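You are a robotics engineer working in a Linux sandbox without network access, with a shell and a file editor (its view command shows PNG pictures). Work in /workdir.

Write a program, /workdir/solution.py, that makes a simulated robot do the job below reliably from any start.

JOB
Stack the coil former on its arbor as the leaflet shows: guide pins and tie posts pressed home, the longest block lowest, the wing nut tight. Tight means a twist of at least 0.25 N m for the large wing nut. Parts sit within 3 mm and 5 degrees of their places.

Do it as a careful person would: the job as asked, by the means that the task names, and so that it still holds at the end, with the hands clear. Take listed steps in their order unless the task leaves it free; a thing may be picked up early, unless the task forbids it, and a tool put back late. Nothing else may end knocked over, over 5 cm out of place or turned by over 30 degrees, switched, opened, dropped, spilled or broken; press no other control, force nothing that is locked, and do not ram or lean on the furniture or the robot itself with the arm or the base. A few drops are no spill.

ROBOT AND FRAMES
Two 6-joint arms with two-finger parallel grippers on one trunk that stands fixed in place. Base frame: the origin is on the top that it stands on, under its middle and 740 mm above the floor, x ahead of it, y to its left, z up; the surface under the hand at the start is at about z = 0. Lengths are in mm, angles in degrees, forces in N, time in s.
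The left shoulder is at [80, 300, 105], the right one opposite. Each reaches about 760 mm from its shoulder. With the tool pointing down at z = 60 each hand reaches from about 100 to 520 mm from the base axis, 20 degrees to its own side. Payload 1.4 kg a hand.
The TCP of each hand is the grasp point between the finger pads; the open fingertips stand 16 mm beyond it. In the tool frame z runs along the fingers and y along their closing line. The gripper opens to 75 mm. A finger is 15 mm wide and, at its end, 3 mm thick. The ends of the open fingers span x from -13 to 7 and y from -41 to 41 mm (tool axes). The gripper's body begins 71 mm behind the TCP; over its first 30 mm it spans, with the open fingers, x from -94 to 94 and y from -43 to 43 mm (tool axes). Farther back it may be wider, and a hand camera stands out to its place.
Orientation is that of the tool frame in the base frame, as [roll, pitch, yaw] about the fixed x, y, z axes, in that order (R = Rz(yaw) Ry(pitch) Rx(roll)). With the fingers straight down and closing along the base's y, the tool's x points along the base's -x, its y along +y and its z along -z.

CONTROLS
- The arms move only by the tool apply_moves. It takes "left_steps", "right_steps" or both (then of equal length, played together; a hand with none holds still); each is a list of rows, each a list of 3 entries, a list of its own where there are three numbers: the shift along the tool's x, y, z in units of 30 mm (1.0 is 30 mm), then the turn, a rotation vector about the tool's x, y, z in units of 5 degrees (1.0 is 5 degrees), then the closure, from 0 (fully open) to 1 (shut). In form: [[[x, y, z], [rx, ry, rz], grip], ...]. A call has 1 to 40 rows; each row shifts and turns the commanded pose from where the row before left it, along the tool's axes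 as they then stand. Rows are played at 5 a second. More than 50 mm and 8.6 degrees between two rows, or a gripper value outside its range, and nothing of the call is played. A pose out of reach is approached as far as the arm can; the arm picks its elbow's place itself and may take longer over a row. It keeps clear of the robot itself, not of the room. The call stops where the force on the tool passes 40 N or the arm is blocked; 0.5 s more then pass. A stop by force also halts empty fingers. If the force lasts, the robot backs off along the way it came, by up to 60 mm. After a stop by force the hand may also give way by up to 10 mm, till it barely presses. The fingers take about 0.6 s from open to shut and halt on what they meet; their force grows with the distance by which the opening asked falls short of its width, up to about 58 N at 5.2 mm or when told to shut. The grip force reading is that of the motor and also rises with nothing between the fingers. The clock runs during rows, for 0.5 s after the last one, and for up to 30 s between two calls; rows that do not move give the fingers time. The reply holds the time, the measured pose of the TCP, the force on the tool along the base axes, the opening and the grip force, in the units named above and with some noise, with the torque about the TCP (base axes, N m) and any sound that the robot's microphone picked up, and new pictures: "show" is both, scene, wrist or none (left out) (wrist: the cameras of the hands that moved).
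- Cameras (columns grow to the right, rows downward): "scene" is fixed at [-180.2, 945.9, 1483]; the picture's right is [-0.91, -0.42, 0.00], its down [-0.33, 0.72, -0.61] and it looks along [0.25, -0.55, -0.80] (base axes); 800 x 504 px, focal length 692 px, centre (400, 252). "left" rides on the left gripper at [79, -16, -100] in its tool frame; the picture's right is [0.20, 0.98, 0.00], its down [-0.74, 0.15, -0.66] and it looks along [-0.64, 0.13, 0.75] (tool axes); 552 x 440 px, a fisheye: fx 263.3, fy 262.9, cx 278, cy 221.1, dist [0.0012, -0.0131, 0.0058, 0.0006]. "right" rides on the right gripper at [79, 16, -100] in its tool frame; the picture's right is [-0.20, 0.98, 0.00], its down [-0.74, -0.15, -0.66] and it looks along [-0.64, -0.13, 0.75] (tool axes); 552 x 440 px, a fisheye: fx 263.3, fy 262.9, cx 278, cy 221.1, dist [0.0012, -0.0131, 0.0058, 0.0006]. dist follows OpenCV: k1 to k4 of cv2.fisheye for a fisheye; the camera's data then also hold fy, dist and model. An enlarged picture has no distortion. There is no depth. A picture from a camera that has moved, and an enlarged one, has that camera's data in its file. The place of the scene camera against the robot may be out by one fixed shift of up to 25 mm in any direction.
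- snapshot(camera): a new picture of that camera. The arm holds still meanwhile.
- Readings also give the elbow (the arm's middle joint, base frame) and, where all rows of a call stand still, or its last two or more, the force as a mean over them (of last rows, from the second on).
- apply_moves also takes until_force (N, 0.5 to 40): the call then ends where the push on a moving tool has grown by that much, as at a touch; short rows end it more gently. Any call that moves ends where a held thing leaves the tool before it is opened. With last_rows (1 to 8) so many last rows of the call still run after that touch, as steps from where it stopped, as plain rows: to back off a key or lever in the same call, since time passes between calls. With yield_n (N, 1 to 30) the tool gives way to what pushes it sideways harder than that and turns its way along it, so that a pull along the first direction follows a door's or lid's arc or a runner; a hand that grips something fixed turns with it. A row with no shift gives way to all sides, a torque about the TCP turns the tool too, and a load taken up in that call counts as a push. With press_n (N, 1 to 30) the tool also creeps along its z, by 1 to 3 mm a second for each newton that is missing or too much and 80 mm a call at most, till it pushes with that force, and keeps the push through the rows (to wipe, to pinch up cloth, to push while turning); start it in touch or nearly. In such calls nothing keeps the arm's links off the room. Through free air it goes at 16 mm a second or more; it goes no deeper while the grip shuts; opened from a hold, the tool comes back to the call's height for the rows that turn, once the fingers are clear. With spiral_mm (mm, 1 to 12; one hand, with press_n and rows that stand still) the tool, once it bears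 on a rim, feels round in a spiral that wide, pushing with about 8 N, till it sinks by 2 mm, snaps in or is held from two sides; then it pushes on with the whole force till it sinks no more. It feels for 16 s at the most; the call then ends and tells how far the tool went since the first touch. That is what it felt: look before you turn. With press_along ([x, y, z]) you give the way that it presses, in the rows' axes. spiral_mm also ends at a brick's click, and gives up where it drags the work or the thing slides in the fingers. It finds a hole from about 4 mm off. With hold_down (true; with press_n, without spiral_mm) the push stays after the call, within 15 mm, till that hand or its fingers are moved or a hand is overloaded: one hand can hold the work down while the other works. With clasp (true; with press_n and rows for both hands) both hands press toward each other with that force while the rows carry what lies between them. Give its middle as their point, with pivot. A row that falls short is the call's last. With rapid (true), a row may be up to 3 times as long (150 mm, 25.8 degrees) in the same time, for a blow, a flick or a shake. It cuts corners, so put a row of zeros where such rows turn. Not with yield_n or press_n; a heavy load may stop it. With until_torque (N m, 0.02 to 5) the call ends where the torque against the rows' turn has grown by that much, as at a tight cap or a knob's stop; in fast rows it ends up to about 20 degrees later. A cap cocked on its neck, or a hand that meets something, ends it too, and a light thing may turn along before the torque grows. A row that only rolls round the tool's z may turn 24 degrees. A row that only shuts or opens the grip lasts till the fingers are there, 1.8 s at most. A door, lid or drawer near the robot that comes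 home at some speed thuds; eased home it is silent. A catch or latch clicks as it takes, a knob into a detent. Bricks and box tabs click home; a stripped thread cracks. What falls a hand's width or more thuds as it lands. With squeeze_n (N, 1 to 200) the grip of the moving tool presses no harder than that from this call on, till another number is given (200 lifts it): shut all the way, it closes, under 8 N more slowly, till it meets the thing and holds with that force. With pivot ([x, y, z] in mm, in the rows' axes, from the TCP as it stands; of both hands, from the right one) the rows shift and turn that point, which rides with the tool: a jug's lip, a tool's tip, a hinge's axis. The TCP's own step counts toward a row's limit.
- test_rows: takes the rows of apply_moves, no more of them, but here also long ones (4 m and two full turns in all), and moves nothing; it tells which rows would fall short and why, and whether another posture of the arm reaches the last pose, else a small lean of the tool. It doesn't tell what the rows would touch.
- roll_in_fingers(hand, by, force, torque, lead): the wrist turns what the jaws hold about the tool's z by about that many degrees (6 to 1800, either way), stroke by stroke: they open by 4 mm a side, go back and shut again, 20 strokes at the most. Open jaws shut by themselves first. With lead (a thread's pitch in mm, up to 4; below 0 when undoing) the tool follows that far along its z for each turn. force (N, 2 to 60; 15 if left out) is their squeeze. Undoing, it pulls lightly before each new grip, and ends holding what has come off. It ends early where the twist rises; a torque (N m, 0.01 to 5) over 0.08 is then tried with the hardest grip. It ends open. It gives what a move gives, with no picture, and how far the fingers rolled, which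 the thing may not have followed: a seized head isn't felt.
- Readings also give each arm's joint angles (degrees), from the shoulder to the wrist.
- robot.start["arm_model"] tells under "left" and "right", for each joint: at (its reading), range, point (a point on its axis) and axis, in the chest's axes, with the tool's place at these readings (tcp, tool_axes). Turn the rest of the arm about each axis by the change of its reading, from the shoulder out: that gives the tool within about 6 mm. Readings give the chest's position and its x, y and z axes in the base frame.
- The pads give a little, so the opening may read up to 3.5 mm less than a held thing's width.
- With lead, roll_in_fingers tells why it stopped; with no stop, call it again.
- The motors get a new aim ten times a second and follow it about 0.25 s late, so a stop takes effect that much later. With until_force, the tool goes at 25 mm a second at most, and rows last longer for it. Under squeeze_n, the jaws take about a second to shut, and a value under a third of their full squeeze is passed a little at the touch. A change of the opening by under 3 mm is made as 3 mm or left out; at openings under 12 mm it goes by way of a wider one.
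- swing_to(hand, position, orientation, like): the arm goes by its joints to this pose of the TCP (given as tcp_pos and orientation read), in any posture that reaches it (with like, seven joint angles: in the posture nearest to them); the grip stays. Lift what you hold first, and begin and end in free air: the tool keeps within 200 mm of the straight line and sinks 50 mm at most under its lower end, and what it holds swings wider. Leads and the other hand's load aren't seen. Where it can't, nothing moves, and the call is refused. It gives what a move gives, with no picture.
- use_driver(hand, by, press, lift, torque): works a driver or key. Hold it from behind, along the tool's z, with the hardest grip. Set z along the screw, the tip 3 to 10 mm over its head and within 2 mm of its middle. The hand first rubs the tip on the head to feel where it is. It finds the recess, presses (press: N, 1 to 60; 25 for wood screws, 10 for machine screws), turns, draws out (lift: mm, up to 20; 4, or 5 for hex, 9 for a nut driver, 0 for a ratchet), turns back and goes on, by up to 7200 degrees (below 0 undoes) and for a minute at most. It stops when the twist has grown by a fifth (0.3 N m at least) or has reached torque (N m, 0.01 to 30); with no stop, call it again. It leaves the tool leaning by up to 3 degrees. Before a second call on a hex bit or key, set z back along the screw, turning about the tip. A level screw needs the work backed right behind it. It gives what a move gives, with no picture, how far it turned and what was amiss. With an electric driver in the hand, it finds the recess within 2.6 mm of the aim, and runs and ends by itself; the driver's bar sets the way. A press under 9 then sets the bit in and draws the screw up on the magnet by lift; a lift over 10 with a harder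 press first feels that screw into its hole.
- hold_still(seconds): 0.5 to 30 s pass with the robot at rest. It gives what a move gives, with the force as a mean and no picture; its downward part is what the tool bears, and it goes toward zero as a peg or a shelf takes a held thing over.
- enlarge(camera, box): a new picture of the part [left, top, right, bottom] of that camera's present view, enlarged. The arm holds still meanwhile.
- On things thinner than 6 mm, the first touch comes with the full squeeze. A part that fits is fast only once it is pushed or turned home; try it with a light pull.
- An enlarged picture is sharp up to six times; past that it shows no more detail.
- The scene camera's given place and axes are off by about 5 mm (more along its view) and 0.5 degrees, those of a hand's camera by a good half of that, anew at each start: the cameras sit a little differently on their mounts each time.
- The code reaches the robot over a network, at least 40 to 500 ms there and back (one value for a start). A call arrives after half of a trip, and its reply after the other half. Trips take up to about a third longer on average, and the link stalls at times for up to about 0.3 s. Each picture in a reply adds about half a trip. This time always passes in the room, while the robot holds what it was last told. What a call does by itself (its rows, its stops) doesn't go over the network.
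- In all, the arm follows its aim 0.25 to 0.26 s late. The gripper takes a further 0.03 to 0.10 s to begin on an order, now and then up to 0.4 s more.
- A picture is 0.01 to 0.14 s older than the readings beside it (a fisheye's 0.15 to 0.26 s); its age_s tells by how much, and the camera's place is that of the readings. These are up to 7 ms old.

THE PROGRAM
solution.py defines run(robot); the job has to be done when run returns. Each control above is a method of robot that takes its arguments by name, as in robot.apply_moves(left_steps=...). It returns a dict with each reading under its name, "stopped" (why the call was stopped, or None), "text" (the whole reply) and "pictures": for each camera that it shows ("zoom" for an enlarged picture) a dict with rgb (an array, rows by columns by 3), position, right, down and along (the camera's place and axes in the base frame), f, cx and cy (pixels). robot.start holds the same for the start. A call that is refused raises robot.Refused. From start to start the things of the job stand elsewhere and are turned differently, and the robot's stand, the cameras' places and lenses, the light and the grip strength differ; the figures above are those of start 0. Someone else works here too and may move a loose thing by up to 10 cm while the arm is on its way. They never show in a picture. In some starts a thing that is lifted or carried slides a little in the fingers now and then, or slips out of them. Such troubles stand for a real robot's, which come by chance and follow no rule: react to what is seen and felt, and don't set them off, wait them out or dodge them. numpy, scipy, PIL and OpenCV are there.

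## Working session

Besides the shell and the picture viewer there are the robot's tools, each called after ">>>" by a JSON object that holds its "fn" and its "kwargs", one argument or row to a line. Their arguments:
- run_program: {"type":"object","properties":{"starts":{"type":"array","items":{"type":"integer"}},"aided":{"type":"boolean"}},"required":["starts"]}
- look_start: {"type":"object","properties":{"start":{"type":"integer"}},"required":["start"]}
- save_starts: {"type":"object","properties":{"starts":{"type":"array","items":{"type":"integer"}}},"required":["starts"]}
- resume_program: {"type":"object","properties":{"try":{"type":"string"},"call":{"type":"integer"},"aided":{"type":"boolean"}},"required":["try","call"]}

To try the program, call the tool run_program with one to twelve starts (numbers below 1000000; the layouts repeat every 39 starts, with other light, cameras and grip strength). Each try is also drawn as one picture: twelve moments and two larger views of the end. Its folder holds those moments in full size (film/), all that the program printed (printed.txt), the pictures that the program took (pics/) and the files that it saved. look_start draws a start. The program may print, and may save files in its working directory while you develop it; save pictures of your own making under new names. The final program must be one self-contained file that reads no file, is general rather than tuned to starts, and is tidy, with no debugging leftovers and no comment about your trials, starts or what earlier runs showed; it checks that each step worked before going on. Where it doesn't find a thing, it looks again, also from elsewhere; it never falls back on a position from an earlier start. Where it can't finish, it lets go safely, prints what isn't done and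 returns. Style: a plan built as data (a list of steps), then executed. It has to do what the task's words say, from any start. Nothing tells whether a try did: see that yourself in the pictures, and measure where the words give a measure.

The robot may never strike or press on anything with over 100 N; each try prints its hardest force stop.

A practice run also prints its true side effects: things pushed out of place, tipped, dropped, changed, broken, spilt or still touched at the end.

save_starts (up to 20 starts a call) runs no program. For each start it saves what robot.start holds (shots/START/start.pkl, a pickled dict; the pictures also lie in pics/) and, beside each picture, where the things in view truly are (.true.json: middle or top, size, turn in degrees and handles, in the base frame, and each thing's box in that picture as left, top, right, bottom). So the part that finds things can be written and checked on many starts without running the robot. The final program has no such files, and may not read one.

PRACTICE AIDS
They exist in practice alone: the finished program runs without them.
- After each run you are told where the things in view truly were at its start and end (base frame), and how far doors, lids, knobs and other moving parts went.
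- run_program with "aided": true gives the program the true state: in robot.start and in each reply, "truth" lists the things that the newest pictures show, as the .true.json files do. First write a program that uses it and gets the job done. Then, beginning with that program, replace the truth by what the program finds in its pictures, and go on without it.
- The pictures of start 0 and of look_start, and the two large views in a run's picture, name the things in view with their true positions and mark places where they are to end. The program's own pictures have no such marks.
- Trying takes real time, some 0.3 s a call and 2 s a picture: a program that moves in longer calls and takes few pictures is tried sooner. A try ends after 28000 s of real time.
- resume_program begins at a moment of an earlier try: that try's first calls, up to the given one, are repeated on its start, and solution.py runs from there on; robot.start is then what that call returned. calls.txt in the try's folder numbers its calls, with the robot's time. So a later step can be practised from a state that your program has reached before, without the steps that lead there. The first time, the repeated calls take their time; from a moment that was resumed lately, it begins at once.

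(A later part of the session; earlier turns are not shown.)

```bash
cd /workdir && cat src/40_hand.py src/50_vision.py
```

```text
# ------------------------------------------------------------------------------------------------------- hands

TRAVEL, CARRY, SLOW, GENTLE = 36.0, 26.0, 10.0, 6.5     # mm a row
WEIGHT = 0.6                                            # of a part, roughly


def camera_pose(picture):
    pose = shift(*picture["position"])
    axes = np.column_stack([picture["right"], picture["down"], picture["along"]])
    pose[:3, :3] = Rotation.from_matrix(axes).as_matrix()
    return pose


def strides(poses):
    """The size of each step between poses, in mm; a degree counts as five."""
    steps = untwist(inverse(poses[:-1]) @ poses[1:])
    return np.maximum(norm(steps[:, :3]), 5 * norm(steps[:, 3:]))


class Hand:
    """One arm, steered joint by joint so that friction and softness can be allowed for."""

    def __init__(self, robot, name):
        self.robot, self.name, self.side = robot, name, 1 if name == "left" else -1
        self.aim = None
        self.anchored = False                           # whether the aim is known to be the robot's commanded pose
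        self.barred = []                                # postures on the way to which the arm was stopped
        self.snapped = False                            # whether its load has been heard to snap home
        self.take(robot.start)
        self.first_picture = robot.start["pictures"][name]
        self.model = ArmModel(self.side, inverse(self.reading) @ camera_pose(self.first_picture))
        self.extra_trail = np.zeros((2, 6))             # what this arm has been seen to trail by beyond the rule
        self.closure = 0.0
        self.grip_is_due = False                        # whether the closure has yet to be sent
        grey = self.first_picture["rgb"][350:430, 210:310].mean((0, 1))                 # the gripper's own body
        self.balance = np.float32(grey.mean() / grey)
        self.held = None                                # the thing in the fingers
        self.hold = None                                # its pose in the tool frame

    def take(self, reply):
        self.reading = shift(*reply[self.name + "_tcp_pos"])
        self.reading[:3, :3] = Rotation.from_euler("xyz", reply[self.name + "_orientation"], degrees=True).as_matrix()
        self.opening = reply[self.name + "_grip_width"]
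        self.force = np.array(reply.get(self.name + "_mean force", reply[self.name + "_ft_force"]))
        self.torque = np.array(reply[self.name + "_torque"])
        for sound in re.findall("snap|pop", reply.get("heard") or ""):
            self.snapped = sound == "snap"
        joints = backward(self.reading, self.side)
        if np.isnan(joints).any():
            joints = np.delete(reply[self.name + "_joint angles"], 2)
        if self.aim is None:
            self.aim = joints
        self.joints = joints - BACKLASH * np.clip((self.aim - joints) / (0.5 * FRICTION), -1, 1)

    @property
    def pose(self):
        return self.model.tool(self.joints)

    @property
    def load(self):
        """The pose of the thing in the fingers."""
        return self.pose @ self.hold

    @property
    def has_dropped(self):
        return self.held is not None and self.opening < self.held.kind.width - 4.5

    @property
    def shape(self):
        return gripper(round(self.opening), self.side)

    def anchor(self):
        """Tell the arm to stay where it is; rows count from the commanded pose, and after this that is known."""
        pose = self.reading
        self.aim = backward(pose, self.side)
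        angles = Rotation.from_matrix(pose[:3, :3]).as_euler("xyz", degrees=True)
        self.anchored = False
        with contextlib.suppress(self.robot.Refused):
            self.take(self.robot.swing_to(hand=self.name, position=where(pose).tolist(), orientation=angles.tolist()))
            self.anchored = True

    def call(self, control, **arguments):
        try:
            return getattr(self.robot, control)(**arguments)
        except self.robot.Refused as refusal:
            raise Setback(f"{control} was refused: {refusal}") from refusal

    def play(self, aims, rest=2, **options):
        """Send these joint aims as rows, after the grip if that is due, and then some rows of rest."""
        aims = np.vstack([self.aim, *aims])
        parts = np.ceil(strides(forward(aims, self.side)) / (123 if options.get("rapid") else 41)).clip(1).astype(int)
        aims = [a + (b - a) * (n + 1) / count for a, b, count in zip(aims, aims[1:], parts) for n in range(count)]
        aims = [self.aim] * self.grip_is_due + aims + aims[-1:] * rest
        for first in range(0, len(aims), 40):
            poses = forward([self.aim] + aims[first:first + 40], self.side)
            steps = untwist(inverse(poses[:-1]) @ poses[1:])
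            rows = [[(step[:3] / 30).tolist(), (step[3:] / 5).tolist(), self.closure] for step in steps]
            reply = self.call("apply_moves", **{self.name + "_steps": rows}, show="none", **options)
            self.aim, self.grip_is_due = aims[first + len(rows) - 1], False
            self.take(reply)
            if "out of reach" in reply["text"]:
                self.barred.append(aims[-1])
            if reply["stopped"] or "out of reach" in reply["text"]:
                self.anchor()
                raise Setback(f"the {self.name} arm was stopped: {reply['stopped'] or 'out of reach'}")

    def follow(self, path, pace=TRAVEL, free=True, strain=0.0, **options):
        """Go through these joint angles, easing in and out.

        Each joint is aimed past its place by what it trails, and by the strain where the tool is to push meanwhile.
        """
        path = np.vstack([self.joints, *path])
        path = np.vstack([np.linspace(a, b, 6)[:-1] for a, b in zip(path, path[1:])] + [path[-1]])
        length = np.concatenate([[0], np.cumsum(strides(forward(path, self.side)))]) + 1e-6 * np.arange(len(path))
        count = math.ceil(length[-1] / pace) + 2
        speed = np.minimum(np.minimum(np.arange(count) + 1, count - np.arange(count)), 3)
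        marks = np.cumsum(speed) / speed.sum() * length[-1]
        places = np.column_stack([np.interp(marks, length, column) for column in path.T])
        aims, aim, reached, way = [], self.aim, self.joints, np.zeros(6)
        for place in places:
            moves = abs(place - reached) > np.where(way * (place - reached) > 0, 0, 0.1)
            way = np.where(moves, np.sign(place - reached), way)
            aim = np.where(moves, place + np.where(way > 0, *self.trail(place)), aim)
            reached = np.where(moves, place, reached)
            aims.append(aim + strain)
        self.play(aims, **options)
        if free:
            self.learn_trail(way * (abs(places[-1] - places[max(-4, -count)]) > 0.5))

    def trail(self, joints):
        lift = (0, 0, WEIGHT if self.held else 0)
        return (trailing(joints, self.side) + self.extra_trail
                + deflection(joints, self.side, lift, where(forward(joints, self.side))))

    def learn_trail(self, way):
        misses = self.aim - self.joints - self.trail(self.joints)
        if abs(misses).min(0).max() > 3:
            self.barred.append(self.aim)
            self.anchor()
            raise Setback(f"the {self.name} arm did not get where it was sent")
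        self.extra_trail += 0.15 * (way == [[1], [-1]]) * misses.clip(-0.4, 0.4)

    def relax(self):
        """Take the aims back toward the joints, till the arm would not spring anywhere if it came free."""
        for _ in range(4):
            upper, lower = self.trail(self.joints)
            strain = self.aim - self.joints
            if np.maximum(strain - upper, lower - strain).max() < 0.7:
                return
            self.ease_to(self.joints + strain.clip(0.6 * lower, 0.6 * upper))

    def ease_to(self, aim):
        self.play(np.linspace(self.aim, aim, 2 + int(abs(aim - self.aim).max() / 2.5))[1:], rest=1)

    def line(self, *poses, pace=SLOW, **options):
        """Go straight from one pose of the tool to the next."""
        poses = np.array([self.pose, *poses])
        path = self.model.joints(np.vstack([between(a, b, np.linspace(0, 1, 2 + int(length / 15))[1:])
                                            for a, b, length in zip(poses, poses[1:], strides(poses))]))
        if leeway(path).min() < -3:
            raise Setback(f"the {self.name} arm cannot reach so far")
        self.follow(path.clip(LOWEST, HIGHEST), pace, **options)

    def push(self, pose, force, point):
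        """Aim at a pose of the tool, and so far past it that it pushes there with this force at a point."""
        if strides(np.array([self.pose, pose]))[0] > 50:
            raise Setback(f"the {self.name} hand is not where it should push")
        aim = self.model.joints(pose) + deflection(self.joints, self.side, force, point)
        self.ease_to(aim.clip(LOWEST + 1, HIGHEST - 1))

    def prepare_grip(self, opening):
        """Have the fingers go to this opening as the next move begins."""
        closure = float(np.clip(1 - opening / OPEN, 0, 1))
        if closure != self.closure:
            if opening:
                self.relax()
            self.closure, self.opening, self.grip_is_due = closure, max(self.opening, opening), True

    def grip(self, opening):
        self.prepare_grip(opening)
        self.play([self.aim], rest=1)

    def picture(self, zoom=None):
        if zoom is None:
            return self.call("snapshot", camera=self.name)["pictures"][self.name]
        return self.call("enlarge", camera=self.name, box=zoom)["pictures"]["zoom"]


# ------------------------------------------------------------------------------------------------------ seeing

FIELD_OF_VIEW = 59.5                    # from the axis to the rim of the lens


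@dataclass
class Fit:
    """A shape fitted to edges.  What the edges alone tell about a further motion is rows @ motion = values."""
    pose: np.ndarray
    support: float                      # the share of the expected edges that is there
    seen: float                         # the share of the outline that is in view
    rows: np.ndarray = None
    values: np.ndarray = None


class View:
    """A hand camera's picture, with the camera's pose and the joint angles at which it was taken."""

    def __init__(self, hand, picture):
        self.hand, self.picture = hand, picture
        self.joints, self.gripper = hand.joints, gripper(round(hand.opening))
        self.pose = hand.model.camera(hand.joints)
        self.doubt = np.zeros((6, 6))                   # the covariance of that pose, where it matters
        self.image = cv2.GaussianBlur(picture["rgb"].astype(np.float32) * hand.balance, (0, 0), 0.7)

    @property
    def eye(self):
        return where(self.pose)

    @property
    def tool(self):
        return self.pose @ inverse(self.hand.model.lens())

    def pixels(self, points):
        picture, local = self.picture, carry(inverse(self.pose), points)
        if picture.get("model") == "fisheye":
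            radius = norm(local[..., :2]) + 1e-9
            angle = np.arctan2(radius, local[..., Z])
            scale = angle * np.polyval([*picture["dist"][::-1], 1], np.minimum(angle, 1.3) ** 2) / radius
        else:
            scale = 1 / np.maximum(local[..., Z], 1)
        focal = [picture["f"], picture.get("fy", picture["f"])]
        return local[..., :2] * scale[..., None] * focal + [picture["cx"], picture["cy"]]

    def frames(self, points):
        """Which points fall inside the picture."""
        pixels, size = self.pixels(points), np.array(self.image.shape[1::-1])
        ahead = unit(points - self.eye) @ self.pose[:3, Z] > math.cos(FIELD_OF_VIEW * RAD)
        return ahead & ((pixels > 3) & (pixels < size - 4)).all(-1)

    def with_gripper(self, blockers):
        """Blockers are (shape, pose, allowance); None stands for none, not even the camera's own gripper."""
        return [] if blockers is None else [(self.gripper, self.tool, 1.0), *blockers]

    def shows(self, points, blockers):
        """Which points are in plain view."""
        shown = self.frames(points)
        for shape, pose, grow in self.with_gripper(blockers):
            back = inverse(pose)
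            shown[shown] = ~shape.hides(carry(back, self.eye), carry(back, points[shown]), grow)
        return shown

    def cover(self, blockers):
        """A mask of the pixels that the gripper and the blockers take up."""
        mask = np.zeros(self.image.shape[:2], np.float32)
        for shape, pose, _ in self.with_gripper(blockers):
            for hull in shape.hulls:
                corners = carry(pose, hull.points[hull.vertices])
                points = np.linspace(corners, corners[:, None], 5).reshape(-1, 3) if len(corners) < 20 else corners
                points = points[unit(points - self.eye) @ self.pose[:3, Z] > 0.1]
                if len(points) > 2:
                    cv2.fillConvexPoly(mask, cv2.convexHull(self.pixels(points).astype(np.int32)), 1)
        return cv2.dilate(mask, np.ones((5, 5)))

    def sample(self, image, pixels):
        """The image's values at pixels that are given as a table of (column, row)."""
        return cv2.remap(image, pixels.astype(np.float32), None, cv2.INTER_LINEAR, borderMode=cv2.BORDER_CONSTANT)

    def grain(self):
        """The direction of the edge at each pixel, as cosine and sine of twice its angle; zero where there is none."""
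        dx, dy = (cv2.Sobel(self.image, cv2.CV_32F, *order, scale=1 / 8) for order in ((1, 0), (0, 1)))
        xx, xy, yy = ((a * b).sum(2) for a, b in ((dx, dx), (dx, dy), (dy, dy)))
        return np.dstack([xx - yy, 2 * xy]) / (xx + yy + 5 ** 2)[..., None]

    def expect(self, shape, pose, blockers):
        """The shape's edge points that should show, their pixels and normals, and their share of the outline."""
        edges = shape.outline(carry(inverse(pose), self.eye))
        shown = self.shows(carry(pose, edges[:, 0]), blockers)
        points, directions = edges[shown, 0], edges[shown, 1]
        pixels = self.pixels(carry(pose, points))
        along = unit(self.pixels(carry(pose, points + 0.1 * directions)) - pixels)
        return points, pixels, along[:, ::-1] * [1, -1], shown.sum() / max(len(shown), 1)

    def agreement(self, pixels, normals, shifts=np.zeros((1, 2))):
        """How well the picture's edges run like the expected ones, for each shift of them and each point."""
        twice = np.column_stack([normals[:, 0] ** 2 - normals[:, 1] ** 2, 2 * normals[:, 0] * normals[:, 1]])
        return (self.sample(self.grain, pixels + shifts[:, None]) * twice).sum(-1)

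    def nearest_edges(self, pixels, normals, reach):
        """How far along its normal each pixel is from an edge; not a number where none is within reach."""
        steps = np.arange(-reach - 1, reach + 1.01, 0.5)
        line = pixels[:, None] + steps[:, None] * normals[:, None]
        aside = normals[:, None, ::-1] * [1, -1]
        profile = sum(self.sample(self.image, line + k * aside) for k in (-1, 0, 1)) / 3
        slope, steps = norm(profile[:, 2:] - profile[:, :-2]), steps[2:-2]
        before, here, after = slope[:, :-2], slope[:, 1:-1], slope[:, 2:]
        peaks = (here >= after) & (here > before) & (here > 4)
        rating = peaks * np.minimum(here, 20 + 0.15 * here) * np.exp(-0.5 * (steps / (0.8 * reach)) ** 2)
        best = np.arange(len(pixels)), rating.argmax(1)
        fine = 0.25 * (before - after)[best] / np.minimum((before - 2 * here + after)[best], -1e-6)
        return np.where(peaks[best], steps[best[1]] + fine, np.nan)

    def rate_shifts(self, shape, pose, reach, blockers):
        """How well the shape fits when it is shifted by up to reach mm across the picture.

        Returns three axes, the last of them along the line of sight, and a square table over the first two.
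        """
        points, pixels, normals, seen = self.expect(shape, pose, blockers)
        if len(points) < 15:
            return None
        middle = carry(pose, points.mean(0))
        axes = np.linalg.svd([middle - self.eye])[2][::-1]
        scale = self.pixels(middle + axes[:2]) - self.pixels(middle)
        steps = np.linspace(-reach, reach, 2 * min(math.ceil(reach * norm(scale).max() / 1.5), 22) + 1)
        thin = slice(None, None, 1 + len(pixels) // 200)
        ratings = self.agreement(pixels[thin], normals[thin], np.column_stack(grid(steps, steps)) @ scale).mean(1)
        return axes, ratings.reshape(len(steps), -1) * min(1, 0.4 + 0.8 * seen)


def align(shape, guesses, reach, views, blockers=()):
    """Shift each guess by up to reach mm to where it fits the views best; best guesses first."""
    rated = []
    for guess in guesses:
        tables = list(filter(None, (view.rate_shifts(shape, guess, reach, blockers) for view in views)))
        if tables:
            steps = np.linspace(-reach, reach, len(tables[0][1]))
            moves = np.column_stack(grid(steps, steps, steps if tables[1:] else 0)) @ tables[0][0]
            ratings = -0.05 * norm(moves) / reach
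            for axes, table in tables:
                cells = np.rint((axes[:2] @ moves.T / reach + 1).clip(0, 2) * (len(table) // 2)).astype(int)
                ratings += table[tuple(cells)]
            rated.append((ratings.max(), shift(*moves[ratings.argmax()]) @ guess))
    return [guess for _, guess in sorted(rated, key=lambda entry: -entry[0])]


def fit(shape, start, frame, spread, views, blockers=(), reaches=(6, 4, 3, 2, 2), guess=None):
    """Fit a shape to the edges in the views.

    It is expected at start, give or take the spread: shifts along and turns about the axes of the frame.
    The search begins at the guess.
    """
    back = inverse(frame)
    motion = np.zeros(6) if guess is None else untwist(back @ guess @ inverse(start) @ frame)
    placed = lambda: frame @ twist(motion) @ back @ start
    for reach in reaches:
        matches, supported, seen = [], [], []
        for view in views:
            points, pixels, normals, share = view.expect(shape, placed(), blockers)
            seen.append(share)
            if len(points) >= 8:
                offsets = view.nearest_edges(pixels, normals, reach)
                supported.append(np.mean((abs(offsets) < 1) & (view.agreement(pixels, normals)[0] > 0.25)))
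                found = np.isfinite(offsets)
                matches.append((view, points[found], normals[found], ((pixels * normals).sum(1) + offsets)[found]))
        if not matches:
            return Fit(start, 0.0, 0.0)
        for _ in range(3):
            rows, misses = [], []
            for view, points, normals, targets in matches:
                points = carry(placed(), points)
                probes = points + np.vstack([np.zeros(3), 0.01 * frame[:3, :3].T])[:, None]
                places = (view.pixels(probes) * normals).sum(-1)
                slopes = (places[1:] - places[0]).T / 0.01
                miss = targets - places[0]
                weight = 2 * min(1, 8 / math.sqrt(len(miss) + 1)) / np.hypot(1, miss / (0.2 * reach))
                levers = carry(back, points) - motion[:3]
                rows.append(weight[:, None] * np.hstack([slopes, np.cross(levers, slopes) * RAD]))
                misses.append(weight * miss)
            rows = np.vstack(rows)
            values = np.concatenate(misses) + rows @ motion
            motion = np.linalg.solve(rows.T @ rows + np.diag(1 / np.square(spread)), rows.T @ values)
    return Fit(placed(), np.mean(np.sqrt(supported)) ** 2, max(seen), rows, values - rows @ motion)


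def join(shape, start, frame, spread, views, guesses, reach, blockers):
    """Fit a shape in each view on its own, and weigh together the fits that agree best; a view may be left out."""
    prior, choices = np.diag(1 / np.square(spread)), []
    for view in views:
        loose = np.sqrt(np.square(spread) + view.doubt.diagonal())
        choices.append([(0.3, np.zeros((6, 6)), np.zeros(6))])
        for guess in align(shape, guesses, reach, [view], blockers)[:5]:
            found = fit(shape, start, frame, loose, [view], blockers, guess=guess)
            if found.support > 0.3:
                weight = found.rows.T @ found.rows
                choices[-1].append((0.3 + (found.support - 0.3) * min(1, 2.5 * found.seen),
                                    np.linalg.solve(np.eye(6) + weight @ view.doubt, weight),
                                    untwist(inverse(frame) @ found.pose @ inverse(start) @ frame)))
    joined = []
    for choice in itertools.product(*choices):
        supports, weights, motions = map(np.array, zip(*choice))
        motion = np.linalg.solve(prior + weights.sum(0), np.einsum("nij,nj->i", weights, motions))
        strain = np.einsum("ni,nij,nj", motions - motion, weights, motions - motion) + motion @ prior @ motion
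        joined.append(Fit(frame @ twist(motion) @ inverse(frame) @ start, supports.mean() - strain / 400, 1.0))
    return max(joined, key=lambda found: found.support)


class Calibration:
    """Works out both arms' errors, and the arbor's place, from all sightings of the arbor and of the fingers."""

    NOISE = np.array([0.25] * 3 + [0.08] * 3)           # of a camera's pose, beyond what the arm's model explains

    def __init__(self, hands, arbor):
        self.hands, self.arbor = hands, arbor
        self.sightings = {hand: [] for hand in hands}

    def add(self, view, found, of_arbor=True):
        """Keep a fit that was made in the camera's frame."""
        basis, rows = np.linalg.qr(found.rows)
        damping = inverse(np.linalg.cholesky(np.eye(6) + (rows * self.NOISE ** 2) @ rows.T))
        self.sightings[view.hand].append((view.joints, of_arbor, inverse(found.pose) @ view.pose,
                                          damping @ rows, damping @ basis.T @ found.values))

    def misses(self, hand, errors, arbor):
        """For each set of errors and each sighting, how far they disagree."""
        joints, of_arbor, seen, rows, values = map(np.array, zip(*self.sightings[hand]))
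        errors = errors[:, None]
        expected = np.where(of_arbor[:, None, None], inverse(hand.model.camera(joints, errors)) @ arbor[:, None],
                            inverse(hand.model.lens(errors)))
        return (rows @ untwist(expected @ seen)[..., None])[..., 0] - values

    def solve(self, rounds=2, freedom=100.0):
        """Improve the errors; the arbor's place may change by about so much with them."""
        size = len(ArmModel.SPREAD)
        probes = 1e-3 * np.vstack([np.zeros(size + 3), np.eye(size + 3)])
        level = lambda moves: shift(moves[..., 0], moves[..., 1]) @ self.arbor.pose @ turn(Z, moves[..., 2])
        for _ in range(rounds):
            spread = np.concatenate([ArmModel.SPREAD, ArmModel.SPREAD, [freedom] * 3])
            rows = [np.diag(1 / spread)]
            values = [-np.concatenate([hand.model.errors for hand in self.hands] + [np.zeros(3)]) / spread]
            for n, hand in enumerate(self.hands):
                if self.sightings[hand]:
                    misses = self.misses(hand, hand.model.errors + probes[:, :size], level(probes[:, size:]))
                    lengths = norm(misses[0])
                    misses /= np.hypot(1, lengths / max(4, 2 * np.median(lengths)))[:, None]
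                    block = np.zeros((misses[0].size, len(spread)))
                    block[:, np.r_[n * size:(n + 1) * size, -3:0]] = (misses[1:] - misses[0]).reshape(size + 3, -1).T
                    rows.append(block / 1e-3)
                    values.append(-misses[0].ravel())
            step = np.linalg.lstsq(np.vstack(rows), np.concatenate(values), rcond=None)[0]
            for n, hand in enumerate(self.hands):
                hand.model.errors = hand.model.errors + step[n * size:(n + 1) * size]
            self.arbor.pose = level(step[-3:])
```

```bash
cd /workdir && cat src/55_things.py src/60_space.py src/65_search.py
```

```text
# ------------------------------------------------------------------------------------------------------ things

TINTS = {       # about 1 on a thing of that colour and 0 on the table, whatever the brightness
    "red": lambda r, g, b: (r - g - np.maximum(g - b, 0)) / (r + g) / 0.12,
    "yellow": lambda r, g, b: (np.minimum(r, g) - b) / (g + b) / 0.15,
    "green": lambda r, g, b: (g - np.maximum(r, b)) / (g + b) / 0.1,
    "blue": lambda r, g, b: ((b - r) / (b + r) - 0.15) / 0.3,
    "grey": lambda r, g, b: 1.3 - np.maximum(abs(b - r), abs(g - r)) / (b + r) / 0.1,
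}


@dataclass(eq=False)
class Kind:
    """A sort of thing.  Its frame has z up as it stands in the finished former, and the origin at its foot."""
    name: str
    shape: Shape
    tint: str = "grey"
    rests: list = field(default_factory=lambda: [np.eye(4)])    # how it lies on the table, over the origin
    period: int = 180                   # the turn after which it looks the same as it lies
    width: float = 0.0                  # between the pads
    grips: list = ()                    # poses of the tool in its frame
    spin: int = 180                     # the step in which a grip may go round it
    chords: list = ()                   # where else it can be lifted: (point, turn from crosswise, width)

    @property
    def long_axis(self):
        return X if self.spin == 180 else Z


@dataclass(eq=False)
class Thing:
    kind: Kind
    pose: np.ndarray = None             # None while its place isn't known
    placed: bool = False

    @property
    def middle(self):
        return carry(self.pose, self.kind.shape.middle)


def bottom(kind, pose):
    return carry(pose, kind.shape.corners)[:, Z].min()


def resting(shape, tilt):
    """The pose in which a shape, tilted so, lies on the table over the origin."""
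    middle = carry(tilt, shape.middle)
    return shift(-middle[X], -middle[Y], -carry(tilt, shape.corners)[:, Z].min()) @ tilt


def pinch(lean, depth):
    """A leaning tool whose pads are centred on the origin and reach so far below it."""
    tool = tool_pose(0, lean)
    rim = carry(tool, [(9, 0, -45), (7, 0, 16), (-4, 0, 16), (-26, 0, -13)])
    low = rim[:, Z].argmin()
    ends = [np.interp(rim[low, Z] + depth, side[:, Z], side[:, X]) for side in (rim[low::-1], rim[low:])]
    return shift(-np.mean(ends), 0, -rim[low, Z] - depth) @ tool


def lying_grips(height, depth, tilts):
    """Grips on a turned piece that lies on its side, with the fingers tilted toward its foot."""
    return [shift(z=height) @ turn(Y, -90) @ turn(Z, heading) @ pinch(sign * tilt, depth)
            for tilt in tilts for heading, sign in ((180, 1), (0, -1))]


def flat(name, tint, size, radius, bores, offsets):
    holes = [(x, z, bores[x != 0]) for x in (-20, 0, 20) for z in (0, size[Z])]
    grips = [shift(x, 0, size[Z] / 2) @ pinch(lean, 4) for x in offsets for lean in (-30, -15, 0, 15, 25, 30, 35, 40)]
    chords = [((x * (size[X] / 2 - radius), 0, size[Z] / 2), 0, size[Y]) for x in (-1, 0, 1)]
    return Kind(name, Shape([slab(*size[:2], radius, 0, size[Z])], holes), tint, width=size[Y], grips=grips, chords=chords)


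def block(colour, tint, length, width):
    reach = (length - width) / 2 - 6
    return flat(colour + " block", tint, (length, width, 12), 0.465 * width, (10.8, 7), (-reach, 0, reach))


BASE_TOP, SHAFT = 48.0, 120.0
ARBOR = Kind("arbor", Shape([slab(166, 56, 20, -14, 0), lathe((5, 0), (5, SHAFT - 1), (4, SHAFT))],
                            [(x, 0, 6.15) for x in (-70, -20, 20, 70)], step=4, spacing=4), rests=[shift(z=BASE_TOP)])
PLATE = flat("plate", "red", (116, 56, 5), 24, (11, 7.2), (-15, 0, 15))
PLATE.rests = [shift(z=14), shift()]
RED, YELLOW, GREEN = block("red", "red", 100, 44), block("yellow", "yellow", 90, 40), block("green", "green", 80, 36)
BLUE, WHITE = block("blue", "blue", 70, 32), block("white", "grey", 60, 28)

PIN = Kind("guide pin", Shape([lathe((1.75, 0), (3, 1.25), (3, 106.75), (1.75, 108))], spacing=3), width=6, spin=15)
PIN.rests = [resting(PIN.shape, turn(Y, 90))]
PIN.grips = [shift(z=height) @ tool_pose(0, lean) @ shift(z=-5) for height in (80, 96) for lean in range(-30, 61, 10)]
PIN.grips += lying_grips(90, 2.5, (-30, 0, 20, 30, 40))
PIN.chords = [((0, 0, z), 0, 6) for z in (15, 54, 93)]

POST = Kind("tie post", Shape([lathe((1.7, 0), (3, 1.3), (3, 10)), lathe((6.5, 10), (6.5, 22), (4.5, 24)),
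                               lathe((4.5, 24), (4.5, 29)), lathe((4.5, 29), (6.5, 31), (6.5, 39), (5.5, 40))],
                              step=1.5, spacing=3), "yellow", period=360, width=13, spin=15)
POST.rests = [resting(POST.shape, turn(Y, 90))]
POST.grips = lying_grips(34, 5, (-40, -20, 0, 10, 20, 25, 30, 35, 40))
POST.chords = [((0, 0, 16), 0, 13), ((0, 0, 34), 0, 13)] + [((0, y, 20), 90, 40) for y in (0, -3.5, 3.5)]

WING = [(8, 13), (16, 16), (25, 25.6), (25, 34), (21.3, 36), (15.4, 35.7), (6.8, 22.6)]
NUT = Kind("wing nut", Shape([lathe((12.5, 0), (12.5, 12)), lathe((9.6, 12), (9.6, 23))]
                             + [np.array([[s * r, y, z] for r, z in WING for y in (-1.5, 1.5)]) for s in (1, -1)],
                             [(0, z, 11.8) for z in (0, 23)], step=1.5, spacing=3), period=360, width=25, spin=15)
NUT.rests = [resting(NUT.shape, turn(Y, tilt) @ turn(Z, spin)) for tilt, spin in ((103, 90), (91, 67), (91, 113), (0, 0))]
NUT.grips = lying_grips(4, 6, (-40, -25, -10, 0, 10, 20, 30, 40)) + [shift(z=8) @ pinch(lean, 6) for lean in (20, 35)]
NUT.chords = [((0, 0, 5), 0, 25)]

PIN_BLOCK = Kind("pin block", Shape([box((-42.5, 42.5), (-20, 20), (0, 30))], [(x, 30, 7) for x in (-25, 25)]), "yellow")
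POST_BLOCK = Kind("post block", Shape([box((-45, 45), (-20, 20), (0, 16))], [(x, 16, 7) for x in (-25, 25)]), "yellow")
RIBS = Kind("plate's rest", Shape([box((-70, 70), (-44, 44), (-14, -8))]
                                  + [box((x - 3, x + 3), (-44, 44), (-8, 0)) for x in (-29, 29)]))
SOCKET = Kind("socket", Shape([box((-46, 46), (-41, 41), (-48, -14)), box((-70, 70), (-20, 20), (-48, -40))], spacing=6))
LEAFLET = Kind("leaflet", Shape([box((0, 1), (-212, 212), (0, 297))], step=8, spacing=10))
BENCH = np.array([(-450, -612), (395, 612)])            # its corners, from the arbor; walls stand ahead and right


@functools.lru_cache(maxsize=None)
def assembled(*parts):
    """The shape of the arbor with parts on it, each given as (kind, x, height)."""
    return Shape([hull.points + (x, 0, z) for kind, x, z in ((ARBOR, 0, 0), *parts) for hull in kind.shape.hulls],
                 ARBOR.shape.holes, step=4)


LOOKALIKES = (PIN_BLOCK, POST_BLOCK, YELLOW)
LOOSE = {PLATE: 6, PIN_BLOCK: 1, POST_BLOCK: 1, RED: 1, YELLOW: 1, GREEN: 1, BLUE: 1, WHITE: 1, NUT: 1, POST: 2, PIN: 2}


# ---------------------------------------------------------------------------------------------- room to move in

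MARGIN = 16.0                           # kept from everything while travelling
REST = np.array([0, -35, 105, 75, 90, 0.0])             # joint angles of an arm that waits
MAST = where(shift(-15, 0, np.arange(30, 800, 40)))
STANDS = box((60,), (-300, 300), (20, 60))
FEET = box((30, 90), np.outer((1, -1), np.arange(205, 400, 38)).ravel(), (0,))


class Space:
    """What one hand has to keep clear of, with the other arm as it stands or at each of the given joint angles."""

    def __init__(self, world, hand, without=(), others=None, floor=None):
        self.hand, self.bench = hand, world.bench
        self.floor = world.floor if floor is None else floor
        other = world.other(hand)
        others = np.atleast_2d(other.joints if others is None else others)
        carried = np.vstack([other.shape.cloud] + ([carry(other.hold, other.held.kind.shape.cloud)] if other.held else []))
        points = np.vstack([carry(pose, shape.cloud) for shape, pose, _ in world.bodies(without)]
                           + [carry(tool, carried) for tool in other.model.tool(others)])
        self.points = points[points[:, Z] > (floor or 0) + 4]
        self.tall = points[points[:, Z] > 28][::3]
        self.balls = np.vstack([*arm_balls(others, other.side), MAST])
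        self.other_as_read = np.vstack([carry(tool, gripper(OPEN, other.side).cloud[::6]) for tool in forward(others, other.side)])

    def clearance(self, joints, opening, load=None):
        """The smallest gap round the arm at these joint angles; a load is (shape, pose in the tool frame)."""
        hand = self.hand
        tool = hand.model.tool(joints)
        shape = gripper(round(opening), hand.side)
        corners = carry(tool, shape.corners)
        arm = arm_balls(joints, hand.side)
        body, arm = np.vstack([self.balls, STANDS, arm[:8]]), arm[4:]
        heights = corners[:, Z] - self.floor
        gaps = [np.where(shape.corners[:, Z] > 0, 8 + 3 * heights, heights - 2).min(),     # fingertips may graze
                arm[:, Z].min() - ARM_RADIUS - self.floor, self.bench[1, X] - corners[:, X].max(),
                min(corners[:, Y].min(), arm[:, Y].min() - ARM_RADIUS) - self.bench[0, Y],
                cdist(arm, self.tall).min(initial=999) - ARM_RADIUS, cdist(arm, self.balls).min() - 2 * ARM_RADIUS - 10]
        for piece, pose in [(shape, tool)] + ([(load[0], tool @ load[1])] if load else []):
            back = inverse(pose)
            near = self.points[norm(self.points - carry(pose, piece.middle)) < piece.radius + 30]
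            gaps += [piece.distance(carry(back, near)).min(initial=99), piece.distance(carry(back, body)).min() - 45]
        if load:
            gaps.append(carry(tool @ load[1], load[0].corners)[:, Z].min())
        return min(*gaps, self.allowance(joints, body))

    def allowance(self, joints, body):
        """The gap to where the robot may itself stop the hand, which it reckons as open and by its readings.

        It often allows less, so the gap falls off slowly below 8 mm.
        """
        shape, back = gripper(OPEN, self.hand.side), inverse(forward(joints, self.hand.side))
        gap = min(shape.distance(carry(back, np.vstack([body, FEET]))).min() - 55,
                  shape.distance(carry(back, self.other_as_read)).min() - 32)
        return min([8 + max(gap, gap / 3)] + [3 * abs(joints - posture).max() - 12 for posture in self.hand.barred])

    def route(self, goal):
        """Joint angles to go through on the way to the goal: the shortest free way over lifted and random postures."""
        hand = self.hand
        random = np.random.default_rng(0)
        ends = np.array([hand.joints, goal])
        tools = hand.model.tool(ends)
        lifts = [ends + [0, shoulder, elbow, 0, 0, 0] for shoulder, elbow in ((-5, 0), (-8, -5), (-20, 5), (-20, -15), (-35, 5))]
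        lifts += [hand.model.joints(lifted) for by in (30, 70) for lifted in (shift(z=by) @ tools, tools @ shift(z=-by))]
        for margin, count in ((MARGIN, 60), (0.7 * MARGIN, 150), (0.4 * MARGIN, 300)):
            scattered = (hand.joints + random.uniform(-0.2, 1.2, (count, 6)).clip(0, 1) * (goal - hand.joints)
                         + random.normal([0, -18, -5, 0, 0, 0], [15, 12, 15, 15, 10, 15], (count, 6)))
            nodes = np.vstack([*lifts, REST, scattered])
            way = self.shortest_way(np.vstack([ends, nodes[leeway(nodes) > 3]]), margin, random)
            if way is not None:
                return way
        raise Setback(f"the {hand.name} arm finds no free way")

    def shortest_way(self, nodes, margin, random):
        """From the first of these postures to the second; near those two, the gap may be as small as it is there."""
        hand = self.hand
        load = hand.held and (hand.held.kind.shape, hand.hold)
        ends = [(where(forward(end, hand.side)), self.clearance(end, hand.opening, load)) for end in nodes[:2]]

        def is_free(joints):
            tip = where(forward(joints, hand.side))
            need = min([margin] + [gap - 1 + margin / 80 * norm(tip - place) for place, gap in ends])
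            return self.clearance(joints, hand.opening, load) >= need

        def is_open(a, b):
            count = math.ceil(strides(forward(np.linspace(a, b, 5), hand.side)).sum() / margin)
            return all(is_free(a + (b - a) * part) for part in random.permutation(np.linspace(0, 1, count + 1)))

        lengths, checked = cdist(nodes, nodes) + 10, set()
        while True:
            distance, after = dijkstra(lengths, indices=1, return_predecessors=True)
            if np.isinf(distance[0]):
                return None
            way = [0]
            while way[-1] != 1:
                way.append(after[way[-1]])
            for a, b in zip(way, way[1:]):
                if (a, b) not in checked and not is_open(nodes[a], nodes[b]):
                    blocked = slice(None) if b > 1 and not is_free(nodes[b]) else a
                    lengths[blocked, b] = lengths[b, blocked] = np.inf
                    break
                checked.add((a, b))
            else:
                return nodes[way[1:]]

    def vantage(self, target, distances, cost, blockers=()):
        """Joint angles from which the camera has the target in plain view.

        cost(joints, sight) rates the candidates; sight is the direction from the camera to the target.
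        """
        hand = self.hand
        heading, lean, roll, aside, distance = grid(np.arange(0, 360, 15), np.arange(-30, 91, 10), (-25, 0, 25),
                                                    (-15, 0, 15), distances)
        tools, lens = tool_pose(heading, lean, roll), hand.model.lens()
        sight = (tools @ lens @ turn(Y, aside) @ turn(X, 22))[:, :3, Z]
        eyes = target - distance[:, None] * sight
        tools = shift(*(eyes - where(tools @ lens)).T) @ tools
        joints = hand.model.joints(tools)
        lowest = (tools[:, Z, :3] @ gripper(OPEN, hand.side).corners.T).min(1) + tools[:, Z, 3]
        possible = np.flatnonzero((leeway(joints) > 5) & (lowest > self.floor + MARGIN))
        for shape, pose, grow in blockers:
            back = inverse(pose)
            if shape.distance(carry(back, [target]))[0] > grow:
                possible = possible[~shape.hides(carry(back, target), carry(back, eyes[possible]), grow)]
        for n in possible[np.argsort((cost(joints, sight) + abs(aside) / 5)[possible])][:1500]:
            if self.clearance(joints[n], OPEN) > MARGIN + 4:
                return joints[n]
        raise Setback(f"the {hand.name} arm finds no place to look from")

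    def best_way(self, tools, moves, opening, bonus=0.0, to_beat=-np.inf):
        """Of these tool poses, the one with the most room after each of the moves; as (rating, index or None)."""
        joints = self.hand.model.joints(moves[:, None] @ tools)
        room = leeway(joints).min(0)
        ratings = np.where(room > 3, np.minimum(room, 15) + bonus, -np.inf)
        best = (to_beat, None)
        for n in np.argsort(-ratings):
            if ratings[n] <= best[0]:
                break
            gap = 8.0
            for posture in joints[:, n]:
                gap = min(gap, self.clearance(posture, opening)) if gap >= 2 else gap
            if gap >= 2 and ratings[n] + 3 * (gap - 8) > best[0]:
                best = (ratings[n] + 3 * (gap - 8), n)
        return best


# --------------------------------------------------------------------------------------------- finding things

LYING = (5, 5, 1.2, 0.8, 0.8, 7)        # how far a thing that lies on the table may be from a guess
LEANING = (8, 8, 8, 10, 10, 10)         # and one that has fallen onto something


def tint_of(kind, colours):
    return TINTS[kind.tint](*np.moveaxis(colours + 8, -1, 0))


def looks_like(kind, view, pose, blockers):
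    """How much of its tint the picture has where a thing of this kind would be."""
    shape = kind.shape
    points = shape.cloud[~shape.hides(carry(inverse(pose), view.eye), shape.cloud, -0.3)]
    points = carry(pose, points)
    points = points[view.shows(points, blockers)]
    return np.median(tint_of(kind, view.sample(view.image, view.pixels(points)[None]))) if len(points) else 0.0


@functools.lru_cache(maxsize=None)
def footprints(kind, cell):
    """Filters that answer to the kind's outline on a map with cells of this size, for a ring of turns."""
    half = int((kind.shape.radius + 14) / cell)
    filters = {}
    for yaw in range(0, 180, 15):
        inside = np.zeros((2 * half + 1,) * 2, np.uint8)
        for hull in kind.shape.hulls:
            corners = carry(turn(Z, yaw) @ kind.rests[0], hull.points)[:, :2] / cell + half
            cv2.fillConvexPoly(inside, cv2.convexHull(corners.round().astype(np.int32)), 1)
        away = cv2.distanceTransform(1 - inside, cv2.DIST_L2, 3) * cell
        around = (away > 4) & (away < 13)
        filters[yaw] = np.float32(inside / inside.sum() - around / around.sum())
    return filters


def blobs(kind, view, cover, height, bench):
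    """Places and turns at which a map of the table at this height shows the kind's colour and outline."""
    cell = 2.5
    x, y = np.meshgrid(*(np.arange(max(view.eye[axis] - 400, low), min(view.eye[axis] + 400, high), cell)
                         for axis, (low, high) in enumerate(bench.T)))
    points = np.stack([x, y, np.full(x.shape, height)], -1)
    pixels = view.pixels(points)
    usable = view.frames(points) & (unit(view.eye - points)[..., Z] > 0.4) & (view.sample(cover, pixels) < 0.1)
    tints = np.float32(tint_of(kind, view.sample(view.image, pixels)).clip(0, 1) * usable)
    filters = footprints(kind, cell)
    answers = np.array([cv2.filter2D(tints, -1, kernel, borderType=cv2.BORDER_CONSTANT) for kernel in filters.values()])
    best = answers.max(0) * usable
    while best.max() > 0.2:
        at = np.unravel_index(best.argmax(), best.shape)
        yield x[at], y[at], list(filters)[answers[(slice(None), *at)].argmax()]
        best[np.hypot(x - x[at], y - y[at]) < 0.8 * kind.shape.radius] = 0


def best_fit(kind, view, guesses, reach, spreads, blockers, tries=3):
    """The best supported fit that starts from one of the guesses; a later spread has to fit clearly better."""
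    starts, best = [], Fit(np.eye(4), 0.0, 0.0)
    for pose in align(kind.shape, guesses, reach, [view], blockers)[:tries]:
        middle = carry(pose, kind.shape.middle)
        guess = min(guesses, key=lambda guess: 1e4 * abs(guess - pose)[:3, :3].sum()
                    + abs(where(guess - pose) @ unit(carry(guess, kind.shape.middle) - view.eye)))
        slide = (middle - view.eye) * (carry(guess, kind.shape.middle) - middle)[Z] / (middle - view.eye)[Z]
        starts.append((shift(*slide) @ pose, shift(*middle + slide)))
    for n, spread in enumerate(spreads):
        found = max((fit(kind.shape, *start, spread, [view], blockers) for start in starts),
                    key=lambda found: found.support, default=best)
        if found.support > best.support + 0.12 * n:
            best = found
        if best.support > 0.7:
            break
    return best


def guesses_at(kind, place, yaw=None):
    """Poses of a thing that lies on this place, turned about so or in any way."""
    if yaw is None or kind is NUT:
        yaws = range(0, kind.period, 15)
    else:
        yaws = [yaw + half + off for half in range(0, kind.period, 180) for off in (-7, 0, 7)]
    return [shift(*place) @ turn(Z, each) @ rest for rest in kind.rests for each in yaws]


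def face_height(kind):
    """The height above the table of what a camera mostly sees of a lying thing."""
    top = carry(kind.rests[0], kind.shape.hulls[0].points)[:, Z].max()
    return top if kind.rests[0][Z, Z] > 0.9 else top / 2


def search(kind, view, blockers, bench, count, spread=LYING):
    """Fits for the likeliest places of this kind on the bare table; at most so many places are tried."""
    for x, y, yaw in itertools.islice(blobs(kind, view, view.cover(blockers), face_height(kind), bench), count):
        yield best_fit(kind, view, guesses_at(kind, (x, y), yaw), 12, [spread], blockers)


def search_fallen(kind, view, blockers, bench, below):
    """Fits for a thing that may also lie on the tray or on other things: below where it fell, or by its colour."""
    points = np.vstack([carry(pose, shape.cloud) for shape, pose, _ in blockers])
    cover = view.cover([body for body in blockers if body[0] is not RIBS.shape])
    coloured = itertools.islice(blobs(kind, view, cover, face_height(kind), bench), 2)
    for *place, reach in [(*below[:2], 45), *((x, y, 25) for x, y, _ in coloured)]:
        heights = points[(norm(points[:, :2] - place) < kind.shape.radius) & (points[:, Z] < 55), Z]
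        levels = np.unique(np.percentile([0, *heights], (0, 70, 100)) // 4.5) * 4.5
        ray = (view.eye - (*place, 0)) / view.eye[Z]
        guesses = [guess for level in levels for guess in guesses_at(kind, (*place, 0) + level * ray)]
        yield best_fit(kind, view, guesses, reach, [LYING, LEANING], blockers, 5)
```

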